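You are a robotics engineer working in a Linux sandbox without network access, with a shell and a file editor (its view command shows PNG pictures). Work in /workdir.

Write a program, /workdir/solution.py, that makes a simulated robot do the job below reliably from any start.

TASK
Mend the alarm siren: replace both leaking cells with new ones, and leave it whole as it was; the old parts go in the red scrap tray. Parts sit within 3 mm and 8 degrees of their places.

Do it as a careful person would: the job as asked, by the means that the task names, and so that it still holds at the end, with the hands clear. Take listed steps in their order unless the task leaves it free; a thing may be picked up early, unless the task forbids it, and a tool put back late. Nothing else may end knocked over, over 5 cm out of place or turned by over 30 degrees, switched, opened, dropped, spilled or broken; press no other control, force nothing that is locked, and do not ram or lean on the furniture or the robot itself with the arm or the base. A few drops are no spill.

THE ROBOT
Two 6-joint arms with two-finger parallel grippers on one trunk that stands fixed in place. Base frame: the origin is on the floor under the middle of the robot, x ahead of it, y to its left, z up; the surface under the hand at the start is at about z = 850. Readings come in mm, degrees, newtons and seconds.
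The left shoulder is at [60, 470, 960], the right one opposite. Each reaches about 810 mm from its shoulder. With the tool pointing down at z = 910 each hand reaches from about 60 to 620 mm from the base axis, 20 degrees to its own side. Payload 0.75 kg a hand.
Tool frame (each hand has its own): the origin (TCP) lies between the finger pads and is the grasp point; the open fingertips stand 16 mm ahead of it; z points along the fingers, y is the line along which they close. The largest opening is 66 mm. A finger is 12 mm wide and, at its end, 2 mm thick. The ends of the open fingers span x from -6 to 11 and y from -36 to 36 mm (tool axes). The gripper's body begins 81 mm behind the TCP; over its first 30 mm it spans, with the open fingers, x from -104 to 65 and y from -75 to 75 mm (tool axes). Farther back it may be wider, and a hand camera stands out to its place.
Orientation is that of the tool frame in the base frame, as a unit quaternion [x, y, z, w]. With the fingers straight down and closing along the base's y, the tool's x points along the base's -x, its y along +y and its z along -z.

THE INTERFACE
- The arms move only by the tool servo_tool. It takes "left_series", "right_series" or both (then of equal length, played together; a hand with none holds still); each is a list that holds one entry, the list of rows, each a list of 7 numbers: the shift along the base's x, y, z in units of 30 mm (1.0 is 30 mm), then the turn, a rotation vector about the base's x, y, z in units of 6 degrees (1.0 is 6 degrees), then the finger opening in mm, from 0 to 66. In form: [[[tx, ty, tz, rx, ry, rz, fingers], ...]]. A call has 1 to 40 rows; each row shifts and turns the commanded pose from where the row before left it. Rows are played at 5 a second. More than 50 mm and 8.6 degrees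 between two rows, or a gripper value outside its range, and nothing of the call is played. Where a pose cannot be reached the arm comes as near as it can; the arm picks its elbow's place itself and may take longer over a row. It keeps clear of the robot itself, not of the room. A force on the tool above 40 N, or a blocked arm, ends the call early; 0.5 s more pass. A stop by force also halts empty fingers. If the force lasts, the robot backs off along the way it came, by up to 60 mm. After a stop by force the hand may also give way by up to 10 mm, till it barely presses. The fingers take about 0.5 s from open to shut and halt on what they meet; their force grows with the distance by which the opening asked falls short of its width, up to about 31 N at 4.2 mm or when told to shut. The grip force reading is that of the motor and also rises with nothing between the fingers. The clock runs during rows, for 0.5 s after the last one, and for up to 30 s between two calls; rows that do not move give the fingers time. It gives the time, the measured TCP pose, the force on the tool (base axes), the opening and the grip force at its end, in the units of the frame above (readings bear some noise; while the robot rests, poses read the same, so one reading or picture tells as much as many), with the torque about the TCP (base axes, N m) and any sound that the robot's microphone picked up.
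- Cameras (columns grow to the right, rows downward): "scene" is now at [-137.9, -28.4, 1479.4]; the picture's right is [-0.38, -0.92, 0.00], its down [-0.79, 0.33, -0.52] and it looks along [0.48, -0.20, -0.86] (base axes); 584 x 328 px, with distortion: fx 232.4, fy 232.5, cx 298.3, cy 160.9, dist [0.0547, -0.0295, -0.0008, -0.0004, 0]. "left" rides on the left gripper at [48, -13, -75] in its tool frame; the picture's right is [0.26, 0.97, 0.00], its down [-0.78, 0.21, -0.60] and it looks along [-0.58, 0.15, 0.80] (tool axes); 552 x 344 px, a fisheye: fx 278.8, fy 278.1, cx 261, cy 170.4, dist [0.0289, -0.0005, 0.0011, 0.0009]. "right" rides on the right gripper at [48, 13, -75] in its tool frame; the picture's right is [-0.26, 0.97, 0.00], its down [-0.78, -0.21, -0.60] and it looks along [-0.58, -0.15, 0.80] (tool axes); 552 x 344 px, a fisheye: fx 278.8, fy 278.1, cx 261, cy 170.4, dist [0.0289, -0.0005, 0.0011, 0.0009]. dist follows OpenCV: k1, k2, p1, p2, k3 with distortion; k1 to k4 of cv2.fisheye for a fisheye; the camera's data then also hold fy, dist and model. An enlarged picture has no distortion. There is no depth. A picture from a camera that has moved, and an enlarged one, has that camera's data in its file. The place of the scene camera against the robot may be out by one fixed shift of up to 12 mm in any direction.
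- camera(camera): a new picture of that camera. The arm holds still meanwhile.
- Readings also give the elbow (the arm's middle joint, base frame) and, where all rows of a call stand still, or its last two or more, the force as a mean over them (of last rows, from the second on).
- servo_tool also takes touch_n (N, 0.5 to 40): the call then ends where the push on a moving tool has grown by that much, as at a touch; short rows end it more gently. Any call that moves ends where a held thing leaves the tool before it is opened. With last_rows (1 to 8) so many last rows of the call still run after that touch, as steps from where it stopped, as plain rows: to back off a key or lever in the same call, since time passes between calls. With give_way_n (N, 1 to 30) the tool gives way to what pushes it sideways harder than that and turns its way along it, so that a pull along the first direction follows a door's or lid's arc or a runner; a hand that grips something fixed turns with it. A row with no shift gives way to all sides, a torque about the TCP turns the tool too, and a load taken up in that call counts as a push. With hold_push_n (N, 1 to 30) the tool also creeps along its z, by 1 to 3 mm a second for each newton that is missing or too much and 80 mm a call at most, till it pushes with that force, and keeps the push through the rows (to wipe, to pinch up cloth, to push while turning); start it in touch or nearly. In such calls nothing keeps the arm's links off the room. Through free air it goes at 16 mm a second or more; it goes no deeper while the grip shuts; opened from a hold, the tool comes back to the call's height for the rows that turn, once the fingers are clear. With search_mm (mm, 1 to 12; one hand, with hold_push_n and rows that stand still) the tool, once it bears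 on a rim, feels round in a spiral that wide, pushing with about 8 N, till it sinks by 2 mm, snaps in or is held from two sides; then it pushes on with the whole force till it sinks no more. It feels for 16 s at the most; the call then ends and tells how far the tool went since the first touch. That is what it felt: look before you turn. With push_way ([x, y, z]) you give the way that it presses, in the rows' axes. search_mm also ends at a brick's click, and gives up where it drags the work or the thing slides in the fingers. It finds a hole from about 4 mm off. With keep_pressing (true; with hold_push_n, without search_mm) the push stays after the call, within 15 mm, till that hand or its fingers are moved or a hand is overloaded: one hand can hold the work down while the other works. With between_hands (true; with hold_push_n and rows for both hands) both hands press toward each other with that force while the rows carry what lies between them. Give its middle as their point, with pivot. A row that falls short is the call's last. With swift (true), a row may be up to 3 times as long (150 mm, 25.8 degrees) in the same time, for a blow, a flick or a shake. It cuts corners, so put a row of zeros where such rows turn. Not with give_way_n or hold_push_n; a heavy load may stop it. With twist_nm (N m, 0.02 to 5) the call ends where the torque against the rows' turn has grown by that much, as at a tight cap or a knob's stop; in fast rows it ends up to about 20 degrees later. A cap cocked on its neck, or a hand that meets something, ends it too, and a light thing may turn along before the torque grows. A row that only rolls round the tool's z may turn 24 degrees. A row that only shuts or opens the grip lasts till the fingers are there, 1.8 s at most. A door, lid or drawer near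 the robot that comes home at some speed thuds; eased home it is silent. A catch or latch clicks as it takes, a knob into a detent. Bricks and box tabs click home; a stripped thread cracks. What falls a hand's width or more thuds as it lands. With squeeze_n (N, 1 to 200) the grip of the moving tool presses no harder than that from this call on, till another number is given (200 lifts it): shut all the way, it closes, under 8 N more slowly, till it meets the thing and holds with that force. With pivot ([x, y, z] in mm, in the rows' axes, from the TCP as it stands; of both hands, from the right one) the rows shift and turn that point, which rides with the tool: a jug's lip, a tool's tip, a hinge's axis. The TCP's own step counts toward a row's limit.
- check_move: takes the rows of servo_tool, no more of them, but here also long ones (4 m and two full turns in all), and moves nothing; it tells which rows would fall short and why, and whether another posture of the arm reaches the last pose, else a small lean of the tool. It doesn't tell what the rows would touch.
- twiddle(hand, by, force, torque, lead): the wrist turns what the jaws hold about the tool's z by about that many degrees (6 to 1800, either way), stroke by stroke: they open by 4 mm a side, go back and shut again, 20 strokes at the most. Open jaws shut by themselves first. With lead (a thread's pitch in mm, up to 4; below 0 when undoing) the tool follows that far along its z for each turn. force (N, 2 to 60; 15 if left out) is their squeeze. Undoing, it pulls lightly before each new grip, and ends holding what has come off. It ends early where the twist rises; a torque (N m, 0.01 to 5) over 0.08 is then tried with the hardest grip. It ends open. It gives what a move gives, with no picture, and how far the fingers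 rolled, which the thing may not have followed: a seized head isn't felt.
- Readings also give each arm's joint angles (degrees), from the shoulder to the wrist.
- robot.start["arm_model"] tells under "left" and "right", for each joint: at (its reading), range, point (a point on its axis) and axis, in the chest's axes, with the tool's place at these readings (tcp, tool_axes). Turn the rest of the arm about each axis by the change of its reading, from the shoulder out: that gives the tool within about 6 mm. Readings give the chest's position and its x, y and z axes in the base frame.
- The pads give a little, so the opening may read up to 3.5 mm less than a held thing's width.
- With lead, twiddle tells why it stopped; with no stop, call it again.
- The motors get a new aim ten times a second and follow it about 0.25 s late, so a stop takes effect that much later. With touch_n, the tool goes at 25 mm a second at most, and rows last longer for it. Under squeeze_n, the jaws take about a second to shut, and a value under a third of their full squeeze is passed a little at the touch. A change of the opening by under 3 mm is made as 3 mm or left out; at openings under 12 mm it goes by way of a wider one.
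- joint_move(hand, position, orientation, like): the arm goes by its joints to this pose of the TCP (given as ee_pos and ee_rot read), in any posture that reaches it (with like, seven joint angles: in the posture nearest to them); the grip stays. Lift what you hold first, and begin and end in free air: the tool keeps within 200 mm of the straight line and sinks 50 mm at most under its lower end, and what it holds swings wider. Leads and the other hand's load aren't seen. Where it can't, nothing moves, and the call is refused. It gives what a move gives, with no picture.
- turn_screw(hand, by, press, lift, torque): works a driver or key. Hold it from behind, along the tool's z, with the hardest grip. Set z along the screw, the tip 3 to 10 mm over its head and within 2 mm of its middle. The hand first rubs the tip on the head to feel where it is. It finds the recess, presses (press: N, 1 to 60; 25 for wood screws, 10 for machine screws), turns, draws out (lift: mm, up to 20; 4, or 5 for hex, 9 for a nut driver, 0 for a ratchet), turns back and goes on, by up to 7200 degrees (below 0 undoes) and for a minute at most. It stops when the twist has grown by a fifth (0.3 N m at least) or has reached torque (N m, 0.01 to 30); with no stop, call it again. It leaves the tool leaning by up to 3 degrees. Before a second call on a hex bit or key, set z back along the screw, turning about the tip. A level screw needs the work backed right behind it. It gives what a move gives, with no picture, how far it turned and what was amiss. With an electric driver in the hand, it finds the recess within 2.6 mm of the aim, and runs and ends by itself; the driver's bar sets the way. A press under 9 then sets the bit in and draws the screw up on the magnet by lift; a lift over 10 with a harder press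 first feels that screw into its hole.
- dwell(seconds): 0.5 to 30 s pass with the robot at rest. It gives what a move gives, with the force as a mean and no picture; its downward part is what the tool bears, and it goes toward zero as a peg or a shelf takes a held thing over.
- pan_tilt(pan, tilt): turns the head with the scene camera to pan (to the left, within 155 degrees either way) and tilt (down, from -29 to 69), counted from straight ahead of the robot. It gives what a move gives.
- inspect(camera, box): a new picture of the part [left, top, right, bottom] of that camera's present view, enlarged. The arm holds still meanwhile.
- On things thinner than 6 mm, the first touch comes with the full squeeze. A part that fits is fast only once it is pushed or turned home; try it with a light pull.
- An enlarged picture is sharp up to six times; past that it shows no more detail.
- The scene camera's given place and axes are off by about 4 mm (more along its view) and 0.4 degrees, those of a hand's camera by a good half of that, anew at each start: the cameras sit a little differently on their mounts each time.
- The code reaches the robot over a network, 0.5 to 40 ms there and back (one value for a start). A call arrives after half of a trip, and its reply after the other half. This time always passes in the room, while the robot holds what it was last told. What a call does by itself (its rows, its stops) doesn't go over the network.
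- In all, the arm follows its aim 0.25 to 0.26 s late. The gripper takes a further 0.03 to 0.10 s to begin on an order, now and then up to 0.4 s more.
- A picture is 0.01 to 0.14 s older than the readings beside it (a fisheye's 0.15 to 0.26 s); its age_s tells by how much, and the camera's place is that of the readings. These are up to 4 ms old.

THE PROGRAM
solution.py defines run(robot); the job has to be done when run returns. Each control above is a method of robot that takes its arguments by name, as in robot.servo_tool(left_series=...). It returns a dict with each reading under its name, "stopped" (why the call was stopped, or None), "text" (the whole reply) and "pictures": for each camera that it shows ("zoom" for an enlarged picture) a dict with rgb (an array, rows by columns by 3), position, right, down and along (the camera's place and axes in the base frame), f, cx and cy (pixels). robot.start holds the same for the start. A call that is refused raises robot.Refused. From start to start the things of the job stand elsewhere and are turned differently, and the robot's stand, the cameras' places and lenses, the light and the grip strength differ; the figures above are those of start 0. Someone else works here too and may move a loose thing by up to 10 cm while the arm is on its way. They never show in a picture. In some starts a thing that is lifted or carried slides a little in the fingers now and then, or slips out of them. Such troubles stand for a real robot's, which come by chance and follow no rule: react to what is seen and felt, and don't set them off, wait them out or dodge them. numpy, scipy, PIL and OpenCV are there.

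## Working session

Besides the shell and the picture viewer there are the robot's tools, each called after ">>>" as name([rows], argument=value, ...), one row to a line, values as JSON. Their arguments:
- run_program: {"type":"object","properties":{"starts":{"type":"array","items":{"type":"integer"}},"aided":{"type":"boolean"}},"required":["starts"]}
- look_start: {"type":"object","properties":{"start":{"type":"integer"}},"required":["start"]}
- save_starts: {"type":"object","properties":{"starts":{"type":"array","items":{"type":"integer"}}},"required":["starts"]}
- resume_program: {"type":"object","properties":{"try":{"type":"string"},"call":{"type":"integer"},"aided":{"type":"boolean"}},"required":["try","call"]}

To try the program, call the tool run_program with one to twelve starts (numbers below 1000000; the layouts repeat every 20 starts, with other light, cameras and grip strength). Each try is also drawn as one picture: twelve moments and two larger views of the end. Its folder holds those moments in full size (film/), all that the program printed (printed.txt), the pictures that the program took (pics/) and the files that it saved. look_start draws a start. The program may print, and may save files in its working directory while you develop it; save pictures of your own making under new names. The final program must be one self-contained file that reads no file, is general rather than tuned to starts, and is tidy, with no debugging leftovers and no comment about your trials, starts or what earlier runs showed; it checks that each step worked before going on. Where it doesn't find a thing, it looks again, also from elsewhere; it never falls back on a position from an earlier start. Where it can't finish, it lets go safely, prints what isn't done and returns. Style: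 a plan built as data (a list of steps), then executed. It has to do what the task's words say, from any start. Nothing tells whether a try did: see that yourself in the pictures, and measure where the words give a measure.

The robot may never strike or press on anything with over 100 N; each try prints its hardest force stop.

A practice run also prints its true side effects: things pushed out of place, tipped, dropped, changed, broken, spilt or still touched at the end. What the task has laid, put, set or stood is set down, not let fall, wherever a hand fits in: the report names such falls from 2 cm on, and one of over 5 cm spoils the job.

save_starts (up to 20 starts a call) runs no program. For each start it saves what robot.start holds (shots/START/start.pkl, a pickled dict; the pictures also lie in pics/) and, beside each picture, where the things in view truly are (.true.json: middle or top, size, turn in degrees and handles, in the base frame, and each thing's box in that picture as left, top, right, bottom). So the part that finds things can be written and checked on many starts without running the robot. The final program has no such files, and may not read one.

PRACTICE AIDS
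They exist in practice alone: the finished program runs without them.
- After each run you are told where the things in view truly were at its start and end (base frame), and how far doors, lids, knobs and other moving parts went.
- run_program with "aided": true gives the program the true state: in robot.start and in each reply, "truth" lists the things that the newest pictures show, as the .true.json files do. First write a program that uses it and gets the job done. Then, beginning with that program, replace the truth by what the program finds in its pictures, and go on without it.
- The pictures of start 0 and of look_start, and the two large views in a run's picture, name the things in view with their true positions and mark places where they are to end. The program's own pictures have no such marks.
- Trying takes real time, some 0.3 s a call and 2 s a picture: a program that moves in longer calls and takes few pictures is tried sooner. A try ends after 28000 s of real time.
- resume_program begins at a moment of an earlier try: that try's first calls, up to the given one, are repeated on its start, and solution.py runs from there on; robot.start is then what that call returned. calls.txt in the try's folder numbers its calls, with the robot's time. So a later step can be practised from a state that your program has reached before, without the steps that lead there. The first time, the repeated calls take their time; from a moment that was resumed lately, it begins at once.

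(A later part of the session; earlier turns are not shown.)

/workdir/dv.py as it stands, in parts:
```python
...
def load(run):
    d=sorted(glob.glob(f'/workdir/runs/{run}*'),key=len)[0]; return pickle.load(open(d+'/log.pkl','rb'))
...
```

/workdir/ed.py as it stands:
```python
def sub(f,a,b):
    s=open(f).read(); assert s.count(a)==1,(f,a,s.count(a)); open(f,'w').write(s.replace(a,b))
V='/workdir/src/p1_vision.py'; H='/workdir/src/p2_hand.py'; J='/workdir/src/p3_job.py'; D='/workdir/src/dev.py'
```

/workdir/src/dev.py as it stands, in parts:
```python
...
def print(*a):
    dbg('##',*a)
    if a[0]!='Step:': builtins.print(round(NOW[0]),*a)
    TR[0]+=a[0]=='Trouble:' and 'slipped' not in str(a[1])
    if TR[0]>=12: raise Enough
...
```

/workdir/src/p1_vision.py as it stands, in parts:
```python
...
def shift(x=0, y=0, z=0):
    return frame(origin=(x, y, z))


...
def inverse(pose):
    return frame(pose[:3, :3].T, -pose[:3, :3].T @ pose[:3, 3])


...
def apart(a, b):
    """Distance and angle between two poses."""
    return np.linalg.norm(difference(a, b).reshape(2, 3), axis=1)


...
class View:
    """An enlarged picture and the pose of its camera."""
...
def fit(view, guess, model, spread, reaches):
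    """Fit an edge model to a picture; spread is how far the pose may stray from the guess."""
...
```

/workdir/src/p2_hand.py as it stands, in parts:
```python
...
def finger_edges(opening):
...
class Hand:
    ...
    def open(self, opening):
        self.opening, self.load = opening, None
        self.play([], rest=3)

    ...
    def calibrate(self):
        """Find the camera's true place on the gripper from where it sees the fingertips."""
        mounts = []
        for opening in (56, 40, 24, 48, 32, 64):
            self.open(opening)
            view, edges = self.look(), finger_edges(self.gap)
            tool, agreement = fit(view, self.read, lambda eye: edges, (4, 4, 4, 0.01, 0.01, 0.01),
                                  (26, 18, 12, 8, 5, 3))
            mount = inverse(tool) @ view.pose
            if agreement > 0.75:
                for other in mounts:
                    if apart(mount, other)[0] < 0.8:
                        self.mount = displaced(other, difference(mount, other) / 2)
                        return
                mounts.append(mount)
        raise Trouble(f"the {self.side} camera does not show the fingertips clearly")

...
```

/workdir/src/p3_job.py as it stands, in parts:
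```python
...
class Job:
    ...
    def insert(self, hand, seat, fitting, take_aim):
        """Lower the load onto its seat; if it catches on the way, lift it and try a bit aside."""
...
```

```bash
cd /workdir && sed -n 1,520p src/p3_job.py
```

```text
# ---------------------------------------------------------------- the bench

TABLE = 850
SLOTS = {"rear": shift(18, 14, 17), "front": shift(18, -14, 17)}
TRAY_FLOOR = 4
CASE, BLOCK = (-65, 65, -29, 29), (-95, -65, -14, 14)
WORKPLACE = (-300, 300, -140, 205, -8, 46)      # the board and the table just around it


def within(pose, other, bounds, margin=0):
    """Whether a pose's origin lies over a box in another frame."""
    x, y, _ = apply(inverse(other), pose[:3, 3])
    return (bounds[0] - margin < x < bounds[1] + margin
            and bounds[2] - margin < y < bounds[3] + margin)


class Bench:
    """Where the things are, as the cameras show them."""

    def __init__(self, robot):
        self.robot = robot
        self.board = self.box = self.view = None
        self.tray = self.cover = self.siren = None
        self.open, self.old, self.new = False, [], []

    def find_board(self):
        """Turn the head until the blue board is in view, and choose the part to enlarge."""
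        for pan in (0, 35, -35, 70, -70):
            self.robot.pan_tilt(pan=pan, tilt=55)
            view = View(self.robot.camera(camera="scene")["pictures"]["scene"])
            ahead = turn(z=pan) @ shift(380, 0, TABLE + 8) @ turn(z=-90)
            score, board = search(view, BOARD, ahead, (300, 200), 85, cell=5)[0]
            if score > 0.3:
                pixels = view.project(board, corners(WORKPLACE))
                size = view.rgb.shape[1::-1]
                box = np.clip([pixels.min(0), pixels.max(0)], 0, size)
                self.board, self.box = board, [int(value) for value in box.flat]
                return
        raise Trouble("the kit board is not in sight")

    def look(self):
        return View(self.robot.inspect(camera="scene", box=self.box)["pictures"]["zoom"])

    def survey(self):
        """Forget the loose things and take stock with the head camera."""
        self.tray, self.cover, self.open, self.old, self.new = None, None, False, [], []
        self.view = self.look()
        guess = search(self.view, BOARD, self.board, (50, 50), 10, cell=4)[0][1]
        board, agreement = fit(self.view, guess, BOARD.edges, (10, 10, 10, 0.01, 0.01, 3),
                               (18, 12, 8, 5, 3))
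        if agreement < 0.4:
            self.board = None
            raise Trouble("the kit board is not clearly seen")
        self.board = board
        self.recognise(copy.deepcopy(self.view))

    def guesses(self, view, shape, height, count):
        return search(view, shape, self.board @ shift(0, 20, height), (280, 155), count=count)

    def find(self, view, shape, height, count=1):
        """The things of a shape that lie level at about that height, best first."""
        for score, guess in self.guesses(view, shape, height, count):
            if shape is OLD_CELL and self.tray is not None and self.in_tray(guess):
                if score > 0.6:     # the red tray swallows the edges of the red end
                    yield guess
            elif score > 0.4:
                pose, agreement = refine(view, shape, guess, 5, flat=True)
                if agreement > 0.6:
                    yield pose

    def find_tumbled(self, view, shape, height, least):
        """The thing of a shape that a close picture shows best, however it lies, or None."""
        fits = [refine_best(view, shape, tumbled(view, shape, guess))
                for score, guess in self.guesses(view, shape, height, 5) if score > 0.2]
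        best = max(fits, key=lambda found: found.agreement, default=None)
        return best.pose if best and best.agreement > least else None

    def recognise(self, view):
        """Add the things in a picture to those already found."""
        if self.tray is None:
            self.tray = next(self.find(view, TRAY, 0), None)
        if self.cover is None:
            self.recognise_siren(view)
        for shape, cells in ((OLD_CELL, self.old), (NEW_CELL, self.new)):
            seated = [self.siren @ slot for slot in SLOTS.values()
                      if self.open and likeness(view, self.siren @ slot, shape) > 0.35]
            for pose in seated + list(self.find(view, shape, 11, count=5)):
                if len(cells) < 2 and all(apart(pose, other)[0] > 12 for other in cells):
                    cells.append(pose)
                    view.hide(pose, corners(shape.bounds))

    def recognise_siren(self, view):
        parked = next(self.find(view, COVER, COVER.rest), None)
        raised = next(self.find(view, COVER, 0), None)
        if parked is None or raised is None:
            return
        view.hide(parked, corners(COVER.bounds, 3))
        base = next(self.find(view, BASE, 0), None)
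        rim = [parked @ shift(x, y) for x in range(-60, 61, 20) for y in (-29, 29)]
        self.open = base is not None and not any(within(p, base, BASE.bounds, 5) for p in rim)
        self.cover = parked if self.open else raised
        if base is not None:
            self.siren = base

    def recognise_tumbled(self, view, shape):
        """Seek one missing thing in a picture from a hand."""
        if shape is COVER:
            self.cover = self.find_tumbled(view, COVER, 0, 0.8)
        elif shape is TRAY:
            self.tray = next(self.find(view, TRAY, 0), None)
        else:
            cells = self.old if shape is OLD_CELL else self.new
            for cell in cells:
                seen = search(view, shape, levelled(cell), (24, 24), 10)[0][1]
                view.hide(seen, corners(shape.bounds, 2))
            cell = self.find_tumbled(view, shape, 16, 0.55)
            if cell is not None:
                cells.append(cell)

    def in_tray(self, cell):
        return within(cell, self.tray, TRAY.bounds, -5)

    def slot_of(self, cell):
        for name, slot in SLOTS.items():
            if self.open and all(apart(cell, self.siren @ slot) < (6, 12)):
                return name
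        return None

    def tight_side(self, cell):
        """The side (1 or -1) on which a cell on the board leaves no room for a finger, or 0."""
        if within(cell, self.siren, CASE):
            return 0
        boxes = [(self.siren, CASE), (self.siren, BLOCK), (self.cover, CASE),
                 (self.tray, TRAY.bounds)] + [(c, OLD_CELL.bounds) for c in self.old + self.new]
        for box, side in itertools.product(boxes, (1, -1)):
            if within(cell @ shift(y=13 * side), *box, 2) and not within(cell, *box):
                return side
        return 0

    def tray_places(self, cell):
        """Poses for a cell on the tray's floor, away from any cell that lies there."""
        others = [other for other in self.old if self.in_tray(other)]
        spots = [self.tray @ shift(0, y, TRAY_FLOOR + OLD_CELL.rest) for y in (25, -25)]
        spot = max(spots, key=lambda p: sum(apart(p, other)[0] for other in others))
        places = [spot @ turn(z=angle + flip) for angle in (0, 30, -30) for flip in (0, 180)]
        return sorted(places, key=lambda place: apart(place, cell)[1])

    def free_places(self, shape, near, moving, *later_views):
        """Bare places on the board with room for a thing and the fingers, best first.

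        They lie close to the pose near and are turned as little from it as may be.
        The thing at the pose moving does not count as being in the way.
        """
        grid = np.stack(np.meshgrid(np.arange(-260, 261, 2), np.arange(-94, 95, 2), [0]), -1)
        grid, views = grid[:, :, 0], [copy.deepcopy(self.view), *later_views]
        taken = np.zeros(grid.shape[:2], np.uint8)
        things = [(BASE, self.siren, 0), (COVER, self.cover, 0), (TRAY, self.tray, 0)]
        for thing, pose, margin in things + [(OLD_CELL, cell, 7) for cell in self.old + self.new]:
            for view in views:
                view.hide(pose, corners(thing.bounds, 4))
            if pose is not moving:
                local = apply(inverse(pose) @ self.board, grid)[..., :2]
                low, high = corners(thing.bounds, margin)[[0, -1], :2]
                taken |= ((local > low) & (local < high)).all(-1)
        for view in views:
            stain = sample(view.clear * ~view.masks[BLUE], view.project(self.board, grid)) > 0.5
            stain &= (abs(grid[..., :2]) < (250, 84)).all(-1)
            taken |= cv2.morphologyEx(stain.astype(np.uint8), cv2.MORPH_OPEN, np.ones((2, 2)))
        around = np.stack(np.meshgrid(*[np.arange(-84, 85, 2)] * 2, [0]), -1)[:, :, 0]
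        inner = (abs(grid[..., :2] - (0, 4)) < (220, 75)).all(-1)
        near, places = inverse(self.board) @ near, []
        for swing in range(-150, 181, 30):
            rotation = turn(z=heading(near) + swing)
            room = (abs(apply(inverse(rotation), around)[..., :2]) < shape.grip.room).all(-1)
            spots = grid[inner & (cv2.dilate(taken, room.astype(np.uint8)) == 0)]
            while len(spots):
                x, y, _ = spots[np.linalg.norm(spots - near[:3, 3], axis=1).argmin()]
                place = shift(x, y, shape.rest) @ rotation
                places.append((apart(place, near) @ (1, 2), self.board @ place))
                spots = spots[np.hypot(spots[:, 0] - x, spots[:, 1] - y) > 40]
        return [place for _, place in sorted(places, key=lambda item: item[0])]


# ---------------------------------------------------------------- the job

CARRY = 40          # the underside of a carried thing, above the board
BLOCK_TIPS = (-76, 0, 7)
BODY = (-104, 65, -75, 75, -160, -81)
LEANS = (0, 28)     # beyond these the gripper's body comes too near the bench
RESTS = {"left": (-320, 200), "right": (130, 240)}          # along the board and above it
CLEAR_VIEWS = {"left": (-112, 80), "right": (90, 160)}      # bare board behind the fingertips
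LOOKOUTS = {"left": (-160, -90, -230), "right": (0, 90, -70)}
NUDGES = [(0, 0), (1.2, 0), (-1.2, 0), (0, 1.5), (0, -1.5)]

# How a part is put in: how far toward the tab it comes down, to pass the siren's block,
# the greatest force it gets, and the opening that lets go of it.
Fitting = namedtuple("Fitting", "berth force opening")
CELL_FITTING, COVER_FITTING = Fitting(0, 18, 20), Fitting(1.3, 31, 66)


class Job:
    def __init__(self, robot):
        self.bench = Bench(robot)
        self.left, self.right = self.hands = Hand(robot, "left"), Hand(robot, "right")
        self.latched, self.fitted, self.setbacks = True, set(), 0

    @property
    def sidestep(self):
        """How far across the board the hands look from; it changes with each setback."""
        return (0, 30, -30)[self.setbacks % 3]

    # What is done

    def cameras_are_known(self):
        return all(hand.mount is not None for hand in self.hands)

    def cover_is_off(self):
        return self.bench.open or self.siren_is_closed()

    def cells_are_scrapped(self, count):
        return sum(map(self.bench.in_tray, self.bench.old)) >= count

    def cell_is_fitted(self, slot):
        return slot in self.fitted

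    def siren_is_closed(self):
        return self.latched and len(self.fitted) == len(SLOTS)

    # The steps

    def calibrate_cameras(self):
        for hand in self.hands:
            if hand.mount is None:
                hand.move(self.aloft(hand, *CLEAR_VIEWS[hand.side], self.sidestep))
                hand.calibrate()

    def take_cover_off(self):
        bench = self.bench
        fast = all(apart(bench.cover, bench.siren) < 3.5)
        self.transfer(COVER, bench.cover, bench.free_places(COVER, bench.siren, bench.cover), fast)

    def scrap_cell(self, _count):
        """Bring a leaking cell to the tray, or to where the other hand can take it on."""
        bench = self.bench
        cell = min((cell for cell in bench.old if not bench.in_tray(cell)),
                   key=lambda cell: bench.slot_of(cell) is not None)
        if self.made_room(OLD_CELL, cell):
            return
        middle = shift(0, 0, TABLE) @ turn(z=heading(bench.board))
        places = bench.tray_places(cell) + bench.free_places(OLD_CELL, middle, cell)
        self.transfer(OLD_CELL, cell, places, bench.slot_of(cell) is not None)

    def fit_cell(self, slot):
        """Press a new cell into a slot, or lay it where a hand can take it to do so."""
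        bench = self.bench
        seat = bench.siren @ SLOTS[slot]
        cell = min((cell for cell in bench.new if bench.slot_of(cell) not in self.fitted),
                   key=lambda cell: apart(cell, seat)[0])
        if self.made_room(NEW_CELL, cell):
            return
        fast = bench.slot_of(cell) is not None
        places = [seat] + bench.free_places(NEW_CELL, seat, cell)
        hand, hold, place = self.choose(NEW_CELL, cell, places, fast)
        self.pick(hand, NEW_CELL, cell, hold, fast)
        if place is seat:
            self.carry(hand, seat, back=18)
            self.align(hand, BASE, bench.siren, span=30)
            self.insert(hand, seat, CELL_FITTING, self.aim_cell)
            self.fitted.add(slot)
        else:
            self.lay(hand, place)

    def put_cover_on(self):
        """Press the cover on. It hides the siren from the hand, which so takes its aim first."""
        bench = self.bench
        places = [bench.siren] + bench.free_places(COVER, bench.siren, bench.cover)
        hand, hold, place = self.choose(COVER, bench.cover, places, False)
        if place is bench.siren:
            hand.opening = COVER.grip.opening
            self.approach_known(hand, BASE, bench.siren, bench.siren @ hold)
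        self.pick(hand, COVER, bench.cover, hold, False)
        if place is bench.siren:
            self.insert(hand, place, COVER_FITTING, self.aim_cover)
            self.latched = True
        else:
            self.lay(hand, place)

    # Handling

    def allows(self, hand, tool):
        """Whether a hand can work at a pose and stay short of the leaflet beside the board."""
        body = apply(inverse(self.bench.board) @ tool, corners(BODY))
        return (body[:, 0].max() < BOARD.bounds[1]
                and hand.reaches(tool) and hand.reaches(shift(z=70) @ tool))

    def aloft(self, hand, x, z, y=0):
        """A pose in the air over the board, nearer to the robot if the arm needs that."""
        for nearer in range(0, 201, 40):
            pose = self.bench.board @ tool_at((x, y - nearer, z), 20, 180 * (hand is self.left))
            if hand.reaches(pose):
                return pose
        raise Trouble(f"the {hand.side} arm cannot reach the board")

    def roles(self):
        """The hand on the side of the siren's block, which holds it, and the one that pulls."""
        return self.hands if heading(self.bench.siren) < 0 else self.hands[::-1]

    def choose(self, shape, pose, places, fast):
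        """A hand and its hold on a thing that also serve for the first place possible."""
        options = [(hand, tool_at(shape.grip.tips, lean, flip), lean)
                   for hand in self.hands for lean, flip in shape.grip.stances]
        if fast:
            options = [(self.roles()[1], tool_at(shape.grip.tips, 20), 20)]
        pose = unpitched(pose, shape.grip.tips)
        options = [(hand, hold, lean) for hand, hold, lean in options
                   if self.allows(hand, pose @ hold)]
        for place in places:
            def stretch(option):
                hand, hold, lean = option
                wrists = [apply(end @ hold, (0, 0, -100)) for end in (pose, place)]
                return -lean, np.linalg.norm(wrists - hand.chain.shoulder, axis=1).max()
            for hand, hold, _ in sorted(options, key=stretch):
                if self.allows(hand, place @ hold):
                    return hand, hold, place
        raise Trouble(f"no hand can bring the {shape.name} to its place")

    def transfer(self, shape, pose, places, fast=False):
        hand, hold, place = self.choose(shape, pose, places, fast)
        self.pick(hand, shape, pose, hold, fast)
        self.lay(hand, place)

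    def made_room(self, shape, cell):
        """If a finger has no room beside a cell, take it by its ends and lay it in the open."""
        side = -self.bench.tight_side(cell)
        if side:
            stances = ((20, 90 * side), (-20, -90 * side))
            shape = shape._replace(grip=Grip((0, 2 * side, -3.5), 64, 49.5, (42, 27), stances))
            self.transfer(shape, cell, self.bench.free_places(shape, cell, cell))
        return bool(side)

    def gauge(self, hand):
        """Look; measure how the hand holds its load, and blank that out of the picture."""
        view = hand.look()
        if hand.load:
            held = sight(view, hand.load, hand.held, doubt=8, least=0.4)
            hand.load_pose = inverse(hand.pose) @ held
            view.hide(hand.held, corners(hand.load.bounds, 1))
        return view

    def align(self, hand, shape, known, span=0):
        hand.anchor(sight(self.gauge(hand), shape, known, span), known)

    def hover(self, hand, pose, hold):
        """Go to where the hand's camera shows a thing: over its middle, or as near as it gets."""
        over_middle = shift(z=76) @ pose @ frame(hold[:3, :3]) @ shift(12, 0, -TIP)
        over_hold = shift(z=60) @ pose @ hold
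        vantages = (between(over_middle, over_hold, share) for share in np.arange(0, 1, 0.1))
        hand.rise(self.bench.board[2, 3] + 80)
        hand.move(next(filter(hand.reaches, vantages), over_hold))

    def approach_known(self, hand, shape, known, goal):
        """Come down toward a goal, correcting the hand twice by a thing of known place."""
        self.hover(hand, known, inverse(known) @ goal)
        for span in (45, 0):
            self.align(hand, shape, known, span)
            hand.settle(shift(z=24) @ goal, 1.5)

    def approach_loose(self, hand, shape, pose, hold):
        """Come down toward a loose thing, looking twice; gives its pose."""
        self.hover(hand, levelled(pose), hold)
        for span in (30, 0):
            pose = sight(hand.look(), shape, pose, span, least=0.5)
            hand.settle(unpitched(pose, shape.grip.tips) @ shift(z=24) @ hold, 1.5)
        return pose

    def steady(self, hand, shape, known):
        """Grip the siren's block and bear down on it."""
        hold = self.bench.siren @ tool_at(BLOCK_TIPS, 30, 180)
        hand.opening = 50
        self.approach_known(hand, shape, known, shift(z=10) @ hold)
        hand.settle(hold, 2)
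        hand.shut(28, "siren")
        hand.move(hand.pose, push=-8)

    def pick(self, hand, shape, pose, hold, fast):
        """Take a thing up; one that is fast in the siren is pulled while the other hand holds."""
        bench, holder = self.bench, self.roles()[0]
        hand.opening, hand.source = shape.grip.opening, pose
        if fast:
            mark, known = (BASE, bench.siren) if bench.open else (COVER, bench.cover)
            self.steady(holder, mark, known)
            self.approach_known(hand, mark, known, pose @ hold)
        else:
            pose = self.approach_loose(hand, shape, pose, hold)
        level = unpitched(pose, shape.grip.tips)
        hand.settle(level @ shift(z=14) @ hold)
        hand.lower(level @ shift(z=height) @ hold for height in (9, 4, 0))
        hand.shut(shape.grip.width, shape.name)
        load_pose = inverse(hand.pose) @ pose
        if fast:
            self.pull(hand, shape)
        if shape is COVER:
            self.latched = False
        hand.load, hand.load_pose = shape, load_pose
        self.lift(hand)
        if fast:
            self.withdraw(holder)
        self.gauge(hand)

    def pull(self, hand, shape):
        start = hand.pose
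        for force in range(4, 33, 2):
            hand.move(shift(z=1) @ start, push=force)
            if hand.pose[2, 3] - start[2, 3] > 3:
                return
        raise Trouble(f"the {shape.name} does not come loose")

    def placing(self, hand, place):
        """The tool's pose that brings its load to a place, tipped if it hangs too far askew."""
        tool = place @ inverse(hand.load_pose)
        lean = np.degrees(np.arcsin(tool[2, 0]))
        excess = lean - np.clip(lean, *LEANS)
        rise = hand.load.bounds[1] * abs(np.sin(np.radians(excess)))
        return displaced(place, np.r_[0, 0, rise, -excess * tool[:3, 1]]) @ inverse(hand.load_pose)

    def raised(self, hand, tool):
        """A pose of the tool, shifted so that its load is at carrying height."""
        lowest = apply(tool @ hand.load_pose, corners(hand.load.bounds))[:, 2].min()
        return shift(z=self.bench.board[2, 3] + CARRY - lowest) @ tool

    def lift(self, hand):
        hand.rise(self.raised(hand, hand.pose)[2, 3])

    def carry(self, hand, place, back=0):
        """Bring the load over a place, or short of it on the camera's side for a better view."""
        self.lift(hand)
        goal = self.raised(hand, self.placing(hand, place))
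        hand.travel(levelled(goal) @ shift(x=back) @ inverse(levelled(goal)) @ goal)

    def lay(self, hand, place):
        """Bring the load to a place, lower it until it is felt to rest, and let go."""
        bench = self.bench
        self.carry(hand, place)
        if bench.in_tray(place):
            view = hand.look()
            view.hide(hand.held, corners(hand.load.bounds, 4))
            hand.anchor(sight(view, TRAY, bench.tray, span=30), bench.tray)
        goal = self.placing(hand, place)
        hand.settle(shift(z=14) @ goal, 2)
        hand.lower(shift(z=height) @ goal for height in (5, *range(0, -19, -3)))
        self.release(hand, hand.load.grip.opening)

    def aim_cell(self, hand, seat):
        hand.settle(shift(z=20) @ self.placing(hand, seat))
        self.align(hand, BASE, self.bench.siren)

    def aim_cover(self, hand, seat):
        self.carry(hand, seat)
        self.gauge(hand)
        view = self.bench.look()
        view.hide(hand.held, corners(COVER.bounds, 3))
        if apart(sight(view, BASE, seat, flat=True, least=0.45), seat)[0] > 2.5:
            raise Trouble("the siren has moved")

    def insert(self, hand, seat, fitting, take_aim):
        """Lower the load onto its seat; if it catches on the way, lift it and try a bit aside."""
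        for x, y in NUDGES:
            take_aim(hand, seat)
            goal = self.placing(hand, seat @ shift(x, y))
            if apart(goal @ hand.load_pose, seat)[1] > 2:
                raise Trouble(f"the {hand.load.name} hangs askew in the hand")
            beside = self.placing(hand, seat @ shift(x + fitting.berth, y))
            hand.settle(shift(z=16) @ beside, 0.7)
            hand.lower(shift(z=height) @ beside for height in (12, 8))
            if not hand.blocked:
                hand.heard = ""
                hand.move(goal, pace=3, push=0)
                if hand.pose[2, 3] - goal[2, 3] < 6.5:
                    return self.press_home(hand, goal, fitting)
            hand.rise(goal[2, 3] + 20)
        raise Trouble(f"the {hand.load.name} does not go down onto its seat")

    def press_home(self, hand, goal, fitting):
        """Press harder and harder until the load is heard to snap in."""
        name = hand.load.name
        for force in range(3, 31, 3):
            hand.move(goal, push=-force)
            if "snap" in hand.heard or hand.upthrust > fitting.force:
                break
        miss = apart(hand.pose, goal)
        self.release(hand, fitting.opening)
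        if "snap" not in hand.heard or any(miss > (5, 5)):
            raise Trouble(f"the {name} did not snap in")

    def release(self, hand, opening):
        hand.relax()
        hand.open(opening)
        hand.rise(self.bench.board[2, 3] + 80)

    def withdraw(self, hand):
        """Set down whatever a hand still holds, and take the hand to its rest."""
        bench = self.bench
        if hand.load and hand.gap > hand.width - 3:
            view = bench.look()
            load = apply(hand.load_pose, corners(hand.load.bounds, 8))
            view.hide(hand.pose, np.vstack([load, corners(BODY)]))
            for place in bench.free_places(hand.load, levelled(hand.held), hand.source, view):
                if self.allows(hand, self.placing(hand, place)):
                    self.lay(hand, place)
                    break
        hand.load = None
        if hand.opening == 0:
            self.release(hand, min(hand.gap + 11, 66))
        hand.rise(bench.board[2, 3] + 80)
        rest = self.aloft(hand, *RESTS[hand.side])
        beyond = (hand.pose - rest)[:3, 3] @ bench.board[:3, 0]
        if hand is self.right and beyond > 60:
            hand.move(shift(*-beyond * bench.board[:3, 0]) @ hand.pose)
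```

```bash
cd /workdir && sed -n 520,700p src/p3_job.py; cat src/dev.py; cat w9.py; cat w8.py; cat rep.py
```

```text
            hand.move(shift(*-beyond * bench.board[:3, 0]) @ hand.pose)
        if apart(hand.pose, rest)[0] > 25:
            hand.move(rest, pace=35)

    def take_stock(self):
        """Clear the hands away and find all things, with the hands' cameras too if need be."""
        bench = self.bench
        if bench.board is None:
            bench.find_board()
        for hand in self.hands[::-1]:
            self.withdraw(hand)
            if self.setbacks:       # the hand may have been corrected by a thing that had moved
                hand.error /= 2
        bench.survey()
        if not self.cameras_are_known():
            return
        for number, hand in itertools.product(range(3), self.hands[::-1]):
            if self.lacking():
                hand.opening = 66
                hand.move(self.aloft(hand, LOOKOUTS[hand.side][number], 120, self.sidestep))
                bench.recognise_tumbled(hand.look(), self.lacking())
                self.withdraw(hand)
        if self.lacking():
            raise Trouble(f"cannot find the {self.lacking().name}")
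        if bench.open:
            self.latched = False
            self.fitted &= {bench.slot_of(cell) for cell in bench.new}
        elif self.latched:
            bench.siren = bench.cover.copy()

    def give_up(self):
        for hand in self.hands[::-1]:
            try:
                if self.bench.board is not None:
                    self.withdraw(hand)
            except (Trouble, self.bench.robot.Refused) as trouble:
                print("Trouble:", trouble)

    def lacking(self):
        bench = self.bench
        old, new = (2, 2) if bench.open else (2 * bool(self.fitted), 2 - len(self.fitted))
        for shape, missing in ((TRAY, bench.tray is None), (COVER, bench.cover is None),
                               (OLD_CELL, len(bench.old) < old), (NEW_CELL, len(bench.new) < new)):
            if missing:
                return shape
        return None


# ---------------------------------------------------------------- the plan

Step = namedtuple("Step", "name action is_done arguments", defaults=[()])

PLAN = [
    Step("calibrate the hand cameras", Job.calibrate_cameras, Job.cameras_are_known),
    Step("take the cover off", Job.take_cover_off, Job.cover_is_off),
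    Step("scrap the first leaking cell", Job.scrap_cell, Job.cells_are_scrapped, (1,)),
    Step("scrap the second leaking cell", Job.scrap_cell, Job.cells_are_scrapped, (2,)),
    Step("fit the rear new cell", Job.fit_cell, Job.cell_is_fitted, ("rear",)),
    Step("fit the front new cell", Job.fit_cell, Job.cell_is_fitted, ("front",)),
    Step("put the cover on", Job.put_cover_on, Job.siren_is_closed),
]
ROUNDS, PATIENCE = 40, 8        # in all, and setbacks in a row


def run(robot):
    """Look, then work on the first step that is not done, until all are."""
    job, remaining = Job(robot), PLAN
    for _ in range(ROUNDS):
        try:
            job.take_stock()
            remaining = list(itertools.dropwhile(
                lambda step: step.is_done(job, *step.arguments), PLAN))
            if not remaining:
                print("The siren is mended and the leaking cells are in the tray.")
                return
            print("Step:", remaining[0].name)
            remaining[0].action(job, *remaining[0].arguments)
            job.setbacks = 0
        except (Trouble, robot.Refused) as trouble:
            print("Trouble:", trouble)
            job.setbacks += 1
            if job.setbacks == PATIENCE:
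                break
    job.give_up()
    print("Not done:", "; ".join(step.name for step in remaining))


# ======================= dev hooks
import pickle,time,builtins,traceback
np.set_printoptions(precision=2,suppress=True,linewidth=200)
LOG=dict(views=[],moves=[],fits=[],text=[])
NOW=[0]
def pp(p): return None if p is None else np.r_[p[:3,3],Rotation.from_matrix(p[:3,:3]).as_euler('xyz',degrees=True)].round(1).tolist()
def dbg(*a): LOG['text'].append(f"{NOW[0]:6.1f} v{len(LOG['views'])-1:<3} "+' '.join(map(str,a)))
class Enough(Exception): pass
TR=[0]
def print(*a):
    dbg('##',*a)
    if a[0]!='Step:': builtins.print(round(NOW[0]),*a)
    TR[0]+=a[0]=='Trouble:' and 'slipped' not in str(a[1])
    if TR[0]>=12: raise Enough
_vi=View.__init__
def _vinit(s,pic):
    _vi(s,pic); s.n=len(LOG['views']); LOG['views'].append(dict(pic=pic,t=NOW[0]))
View.__init__=_vinit
_look=Hand.look
def _lk(s,*a,**k):
    v=_look(s,*a,**k); LOG['views'][v.n].update(side=s.side,read=s.read,pose=s.pose,cam=v.pose,gap=s.gap,load=s.load and (s.load.name,s.load_pose),mount=s.mount); return v
Hand.look=_lk
_fit=fit
def fit(view,guess,model,spread,reaches):
    p,q=_fit(view,guess,model,spread,reaches); LOG['fits'].append(dict(n=view.n,guess=guess,pose=p,q=q,edges=model(view.eye(p)).astype(np.float32),cam=view.pose,clear=np.packbits(view.clear>.5),spread=spread,reaches=reaches)); return Fit(p,q)
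_rt=refine_best
def refine_best(*a):
    n0=len(LOG['fits']); r=_rt(*a); LOG['fits'][n0:]=[max(LOG['fits'][n0:],key=lambda f:f['q'])]; return r
_sight=sight
def sight(view,shape,expected,*a,**k):
    n0=len(LOG['fits'])
    try: p=_sight(view,shape,expected,*a,**k)
    except Trouble: dbg(' sight FAILED',shape.name,a,round(max(f['q'] for f in LOG['fits'][n0:]),2)); raise
    LOG['fits'][-1].update(shape=shape.name,expected=expected)
    dbg(' sight',shape.name,a,round(max(f['q'] for f in LOG['fits'][n0:]),2),pp(inverse(expected)@p)); return p
_note=Hand.note
def _nt(s,r):
    _note(s,r); s.reply=r; NOW[0]=r['time']
    for row in r['text'].splitlines():
        if 'heard' in row or 'short' in row: dbg('   !',row[:150])
Hand.note=_nt
_mv=Hand.move
def _move(s,goal,*a,**k):
    b=s.angles; sag=s.sag.copy(); aim0=s.aim; p0=s.pose
    try: _mv(s,goal,*a,**k)
    finally:
        LOG['moves'].append(dict(side=s.side,t=s.reply['time'],goal=goal,p0=p0,pose=s.pose,before=b,aim0=aim0,aim=s.aim,angles=s.angles,sag=sag,push=k.get('push'),force=force(s),want=s.chain.solve(displaced(goal,-s.error),s.angles),gap=s.gap))
        B=JOB[0].bench.board
        dbg('    mv',s.side[0],'tips',apply(inverse(B)@goal,(0,0,TIP)).round(1),'miss',(difference(s.pose,goal).reshape(2,3)@B[:3,:3]).ravel().round(1),'push',k.get('push'),'F',force(s).round(1),'gap',s.gap)
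Hand.move=_move
def force(h): return np.array(h.reply.get(h.side+'_mean force') or h.reply[h.side+'_wrist_force'])
JOB=[None]
def _after(cls,name,f):
    g=getattr(cls,name)
    def w(s,*a,**k):
        try: return g(s,*a,**k)
        finally: f(s,*a,**k)
    setattr(cls,name,w)
_after(Job,'__init__',lambda s,r:JOB.__setitem__(0,s))
_after(Hand,'anchor',lambda s,*a:dbg('  error',s.side,s.error))
_after(Hand,'shut',lambda s,*a:dbg('  shut',s.side,s.gap,s.reply[s.side+'_grip_force']))
_after(Hand,'calibrate',lambda s:dbg('  mount',s.side,pp(s.mount),[round(float(f['q']),2) for f in LOG['fits'][-2:]]))
def _st(b,v):
    r=lambda p:None if p is None else [round(x) for x in (*(inverse(b.board)@p)[:2,3],heading(inverse(b.board)@p))]
    dbg(' bench',pp(b.board)[:3],'open',b.open,'siren',r(b.siren),'cover',r(b.cover),'tray',r(b.tray),'old',[r(c) for c in b.old],'new',[r(c) for c in b.new])
_after(Bench,'recognise',_st)
_after(Bench,'recognise_tumbled',lambda b,v,sh:(dbg(' tumbled',sh.name,pp(inverse(b.board)@(b.cover if sh is COVER else ([np.eye(4)]+(b.old if sh is OLD_CELL else b.new))[-1])) if b.cover is not None else None),_st(b,v)))
_run=run
def run(robot):
    try: _run(robot)
    except Enough: pass
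    finally:
        pickle.dump(LOG,open('log.pkl','wb')); open('dbg.txt','w').write('\n'.join(LOG['text'])+'\n')
import pickle,glob,sys
src=''.join(open(f'/workdir/src/{n}.py').read() for n in ('p1_vision','p2_hand','p3_job')); exec(src)
np.set_printoptions(precision=1,suppress=True)
run,k=sys.argv[1],int(sys.argv[2]); L=pickle.load(open(glob.glob(f'runs/{run}')[0]+'/log.pkl','rb'))
class R:
    start=pickle.load(open(sorted(glob.glob('shots/*/start.pkl'))[0],'rb'))
    def inspect(s,**a): return {'pictures':{'zoom':L['views'][k]['pic']}}
j=Job(R()); b=j.bench; b.board=[f for f in L['fits'] if f['n']==k][0]['pose']; b.survey(); b.siren=b.cover.copy()
P=b.free_places(COVER,b.siren,b.cover); hold=tool_at(COVER.grip.tips,20)
print('pick',j.allows(j.right,b.cover@hold))
for p in P[:12]:
    q=inverse(b.board)@p; t=p@hold
    print(q[:2,3],round(heading(q)),j.allows(j.right,t),j.right.chain.solve(t,j.right.chain.home+(0,0,0,0,0,(heading(t)%360-180)*j.right.chain.axes[-1,2])),j.right.chain.solve(shift(z=70)@t,j.right.chain.home+(0,0,0,0,0,(heading(t)%360-180)*j.right.chain.axes[-1,2])))
from dv import *
exec(open('/workdir/src/p2_hand.py').read())
import sys,collections
O=collections.defaultdict(list); Q=collections.defaultdict(list)
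for d in sorted(sum([glob.glob(f'runs/{a}*') for a in sys.argv[1:]],[])):
    L=pickle.load(open(d+'/log.pkl','rb')); n=collections.Counter()
    for l in L['views']:
        if 'side' in l and l['mount'] is None and n[l['side']]<3:
            n[l['side']]+=1; v=View(l['pic']); E=finger_edges(l['gap'])
            f=lambda g,s,r=(26,18,12,8,5,3):fit(v,l['read']@shift(*g),lambda e:E,(s,s,s,.01,.01,.01),r)
            Q['s4'].append(f((0,0,0),4)[1]); Q['s10'].append(f((0,0,0),10)[1]); Q['s10 wide'].append(f((0,0,0),10,(36,26,18,12,8,5,3))[1])
            fs=[f(g,10) for g in ((0,0,0),(5,0,0),(-5,0,0),(0,5,0),(0,-5,0))]; t,q=max(fs,key=lambda x:x[1]); Q['multi'].append(q)
            if q>.85: O[d[-3:],l['side']].append((inverse(l['read'])@t)[:3,3])
for k,v in Q.items(): print(k,len(v),np.percentile(v,[0,2,5,10,20]).round(2))
for s in ('left','right'):
    A=np.array([np.mean(v,0) for k,v in O.items() if k[1]==s]); print(s,len(A),A.mean(0),A.std(0),A.min(0),A.max(0))
print('spread',np.percentile([np.linalg.norm(v[0]-v[1]) for v in O.values() if len(v)>1],[50,90,100]))
"""short account of runs: rep.py RUN"""
import sys,glob,re
for d in sorted(glob.glob(f'runs/{sys.argv[1]}*')):
    T=open(d+'/dbg.txt').read().splitlines(); o=[]
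    for l in T:
        m=re.match(r'\s*([\d.]+) v(\d+)\s+(.*)',l); x=m.group(3); v=m.group(2)
        if x.startswith('## Step:'): o.append(x[9:].replace('calibrate the hand cameras','cal').replace('take the cover off','OFF').replace('scrap the first leaking cell','S1').replace('scrap the second leaking cell','S2').replace('fit the rear new cell','F1').replace('fit the front new cell','F2').replace('put the cover on','ON')+f'@{v}')
        elif 'DROP' in x: o.append('drop')
        elif x.startswith('## Trouble') and 'slipped' not in x: o.append(f'[{v}: {x[12:75]}]')
        elif x.startswith('## ') and 'Trouble' not in x: o.append(x[3:16])
        elif x.startswith('tumbled'): o.append('t')
    print(d[5:],T[-1].split()[0],' '.join(o))
```

```bash
cd /workdir && cat > /tmp/e1.py <<'EOF'
import sys; sys.path.insert(0,'/workdir')
from ed import *
sub(H,'''            tool, agreement = fit(view, self.read, lambda eye: edges, (4, 4, 4, 0.01, 0.01, 0.01),
                                  (26, 18, 12, 8, 5, 3))
''','''            fits = [fit(view, self.read @ shift(x, y), lambda eye: edges, np.repeat((10, 0.01), 3),
                        (26, 18, 12, 8, 5, 3)) for x, y in ((3, 0), (8, 0), (-2, 0), (3, 5), (3, -5))]
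            tool, agreement = max(fits, key=lambda found: found.agreement)
''')
sub(H,"if apart(mount, other)[0] < 0.8:","if apart(mount, other)[0] < 1:")
EOF
python /tmp/e1.py && awk 'length>100{print FILENAME": "FNR}' src/p*.py
cat > w10.py <<'EOF'
from dv import *
exec(open('/workdir/src/p2_hand.py').read())
import sys,collections
Q=[];O=collections.defaultdict(list)
for d in sorted(sum([glob.glob(f'runs/{a}*') for a in sys.argv[1:]],[])):
    L=pickle.load(open(d+'/log.pkl','rb')); n=collections.Counter()
    for l in L['views']:
        if 'side' in l and l['mount'] is None and n[l['side']]<6:
            n[l['side']]+=1; v=View(l['pic']); E=finger_edges(l['gap'])
            fs=[fit(v,l['read']@shift(x,y),lambda e:E,np.repeat((10,.01),3),(26,18,12,8,5,3)) for x,y in ((3,0),(8,0),(-2,0),(3,5),(3,-5))]
            t,q=max(fs,key=lambda x:x[1]); Q.append((q,d[5:],l['side'],l['gap'])); O[d[5:],l['side']].append((q,(inverse(t)@v.pose)[:3,3]))
print(len(Q),sorted(Q)[:6])
S=sorted([(np.linalg.norm(v[0][1]-v[1][1]).round(2),k) for k,v in O.items() if len(v)>1])
print(S[-6:],S[len(S)//2])
EOF
python w10.py 019 020 017
```

```text
src/p2_hand.py: 219
142 [(np.float64(0.78125), '017_start74', 'left', 56.1), (np.float64(0.859375), '017_start9', 'left', 56.1), (np.float64(0.859375), '019_start206', 'right', 56.1), (np.float64(0.859375), '020_start206', 'right', 56.1), (np.float64(0.890625), '020_start224', 'right', 56.1), (np.float64(0.90625), '017_start33', 'left', 56.0)]
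[(np.float64(0.53), ('017_start25', 'left')), (np.float64(0.55), ('017_start21', 'left')), (np.float64(0.6), ('020_start221', 'left')), (np.float64(0.61), ('017_start29', 'right')), (np.float64(0.65), ('017_start38', 'left')), (np.float64(3.53), ('017_start74', 'left'))] (np.float64(0.31), ('019_start215', 'right'))
```

```bash
cd /workdir && cat > /tmp/e1.py <<'EOF'
import sys; sys.path.insert(0,'/workdir')
from ed import *
sub(H,'''            fits = [fit(view, self.read @ shift(x, y), lambda eye: edges, np.repeat((10, 0.01), 3),
                        (26, 18, 12, 8, 5, 3)) for x, y in ((3, 0), (8, 0), (-2, 0), (3, 5), (3, -5))]
''','''            fits = [fit(view, self.read @ shift(x, y), lambda eye: edges,
                        np.repeat((10, 0.01), 3), (26, 18, 12, 8, 5, 3))
                    for x, y in ((3, 0), (8, 0), (-2, 0), (3, 5), (3, -5))]
''')
EOF
python /tmp/e1.py && awk 'length>100{print FILENAME": "FNR}' src/p*.py; grep -n "no hand\|Step\|bench" runs/020_start221/dbg.txt | head -40; ls runs | tr '\n' ' '
```

```text
3:   8.7 v1    bench [388.9, 11.6, 861.5] open False siren None cover [-10, -7, 0] tray [-195, 11, 180] old [] new [[126, -32, -2], [126, 25, -2]]
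4:   8.7 v1   ## Step: calibrate the hand cameras
11:  22.9 v6    bench [388.9, 11.6, 861.5] open False siren None cover [-10, -7, 0] tray [-195, 11, -1] old [] new [[126, -32, -2], [126, 25, -2]]
12:  22.9 v6   ## Step: take the cover off
13:  22.9 v6   ## Trouble: no hand can bring the cover to its place
14:  22.9 v7    bench [388.9, 11.6, 861.5] open False siren [-10, -7, 0] cover [-10, -7, 0] tray [-195, 11, 0] old [] new [[126, -32, -2], [126, 25, -2]]
15:  22.9 v7   ## Step: take the cover off
16:  22.9 v7   ## Trouble: no hand can bring the cover to its place
17:  22.9 v8    bench [388.9, 11.6, 861.5] open False siren [-10, -7, 0] cover [-10, -7, 0] tray [-195, 11, 180] old [] new [[126, -32, -2], [126, 25, -2]]
18:  22.9 v8   ## Step: take the cover off
19:  22.9 v8   ## Trouble: no hand can bring the cover to its place
20:  22.9 v9    bench [388.9, 11.6, 861.4] open False siren [-10, -7, 0] cover [-10, -7, 0] tray [-195, 11, 0] old [] new [[126, -32, -2], [126, 25, -2]]
21:  22.9 v9   ## Step: take the cover off
22:  22.9 v9   ## Trouble: no hand can bring the cover to its place
23:  22.9 v10   bench [388.9, 11.6, 861.5] open False siren [-10, -7, 0] cover [-10, -7, 0] tray [-195, 11, -180] old [] new [[126, -32, -2], [126, 25, -2]]
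24:  22.9 v10  ## Step: take the cover off
25:  22.9 v10  ## Trouble: no hand can bring the cover to its place
26:  22.9 v11   bench [388.9, 11.6, 861.5] open False siren [-10, -7, 0] cover [-10, -7, 0] tray [-195, 11, 0] old [] new [[126, -32, -2], [126, 25, -2]]
27:  22.9 v11  ## Step: take the cover off
28:  22.9 v11  ## Trouble: no hand can bring the cover to its place
29:  22.9 v12   bench [388.9, 11.6, 861.5] open False siren [-10, -7, 0] cover [-10, -7, 0] tray [-195, 11, 180] old [] new [[126, -32, -1], [126, 25, -2]]
30:  22.9 v12  ## Step: take the cover off
70:  77.3 v18   bench [388.9, 11.6, 861.5] open True siren [-10, -7, 0] cover [20, 72, 0] tray [-195, 11, 0] old [[8, 7, 0], [8, -21, 0]] new [[126, -32, -2], [126, 25, -1]]
71:  77.3 v18  ## Step: scrap the first leaking cell
112: 130.1 v24   bench [388.9, 11.7, 861.5] open True siren [-10, -5, 0] cover [20, 72, 0] tray [-195, 11, 0] old [[8, -19, 0], [9, -71, -1]] new [[126, -32, -2], [126, 25, -1]]
113: 130.1 v24  ## Step: scrap the first leaking cell
139: 165.9 v29   bench [388.9, 11.7, 861.5] open True siren [-10, -5, 0] cover [20, 72, 0] tray [-195, 11, 180] old [[8, -19, 0], [-206, 40, -175]] new [[126, -32, -2], [126, 25, -1]]
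140: 165.9 v29  ## Step: scrap the second leaking cell
182: 218.6 v35   bench [388.9, 11.7, 861.5] open True siren [-10, -5, 0] cover [20, 72, 0] tray [-195, 11, -180] old [[-206, 40, -175], [12, -71, -1]] new [[126, -32, -2], [126, 25, -1]]
183: 218.6 v35  ## Step: scrap the second leaking cell
211: 256.2 v40   bench [388.9, 11.6, 861.5] open True siren [-10, -5, 0] cover [20, 72, 0] tray [-195, 11, -180] old [[-194, -12, 5], [-194, 40, 5]] new [[126, -32, -1], [126, 25, -2]]
212: 256.2 v40  ## Step: fit the rear new cell
246: 291.6 v46   bench [388.9, 11.7, 861.5] open True siren [-10, -3, 0] cover [20, 72, 0] tray [-195, 11, 180] old [[-194, -12, 5], [-206, 40, -175]] new [[8, 11, 0], [126, -32, -1]]
247: 291.6 v46  ## Step: fit the front new cell
285: 331.9 v52   bench [389.0, 11.7, 861.5] open True siren [-10, -2, 0] cover [20, 72, 0] tray [-195, 11, -180] old [[-194, -12, 5], [-206, 40, -175]] new [[8, 12, 0], [8, -16, 0]]
286: 331.9 v52  ## Step: put the cover on
330: 379.5 v60   bench [389.0, 11.8, 861.5] open False siren [-10, -3, 0] cover [-10, -2, 0] tray [-195, 12, 0] old [[-194, -12, 5], [-206, 40, -175]] new []
002_start0 003_start0 004_start0 005_start0 006_start0 007_start0 008_start0 009_start0 010_start0 011_start0 012_start0 013_start0 014_start0 015_start1 015_start13 015_start3 015_start9 016_start0 016_start17 016_start2 016_start4 016_start8 016_start9 017_start21 017_start25 017_start29 017_start33 017_start38 017_start46 017_start52 017_start67 017_start74 017_start9 018_start100 018_start101 018_start103 018_start104 018_start109 018_start113 018_start29 019_start205 019_start206 019_start207 019_start210 019_start211 019_start212 019_start214 019_start215 019_start216 019_start218 019_start219 019_start229 020_start206 020_start207 020_start215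 020_start219 020_start221 020_start224 020_start233 020_start29 
```

```bash
cd /workdir && python - <<'EOF'
import pickle
L=pickle.load(open('runs/020_start221/log.pkl','rb'))
print([(i,l.get('side')) for i,l in enumerate(L['views'][:14])])
EOF
python w9.py 020_start221 6
```

```text
[(0, None), (1, None), (2, 'left'), (3, 'left'), (4, 'right'), (5, 'right'), (6, None), (7, None), (8, None), (9, None), (10, None), (11, None), (12, None), (13, 'left')]
pick True
[-14.  68.] 0 False [ 47.1  56.5  34.7  14.1  74.3 134.7] None
[-56.  68.] 0 False None None
[180.  78.] -30 False [ 33.   24.5  93.   12.8  45.2 145. ] [ 33.   19.5  86.6  10.9  56.4 148.1]
[208. -70.] 30 False [ 36.   11.5 113.6  24.5  55.3  81.6] [ 36.    5.1 107.2  21.7  67.1  87.3]
[216.  58.] -30 False [ 30.3  18.7 102.6  14.8  42.1 140.4] [ 30.3  13.   96.3  12.3  53.7 144.2]
[218.  78.] 30 False [24.8 31.9 80.3 21.2 71.  77. ] [24.8 27.8 73.4 20.2 81.3 81. ]
[188.  76.] -60 False [ 36.8  22.4  96.5  -3.4  41.2 188.8] [ 36.8  17.2  90.1  -2.8  52.7 187.9]
[196. -70.] 60 False [ 38.2  18.2 103.3  20.1  67.5  58.7] [38.2 12.6 97.  18.9 78.8 62.9]
[210.  40.] -60 False [ 37.4  15.7 107.3  -4.1  37.2 190. ] [ 37.4   9.8 101.   -3.2  49.4 188.8]
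[216. -34.] 60 False [33.1 21.1 98.7 18.9 70.6 54.9] [33.1 15.7 92.4 18.  81.7 58.7]
[206.  -6.] -90 False [ 47.3  13.3 110.9 -21.3  43.8 240.9] [ 47.3   7.1 104.6 -17.7  55.6 235.4]
[206.  -6.] 90 False [35.1 30.6 82.7 11.4 83.5 31.9] [35.1 26.3 75.9 11.3 94.4 34.1]
```

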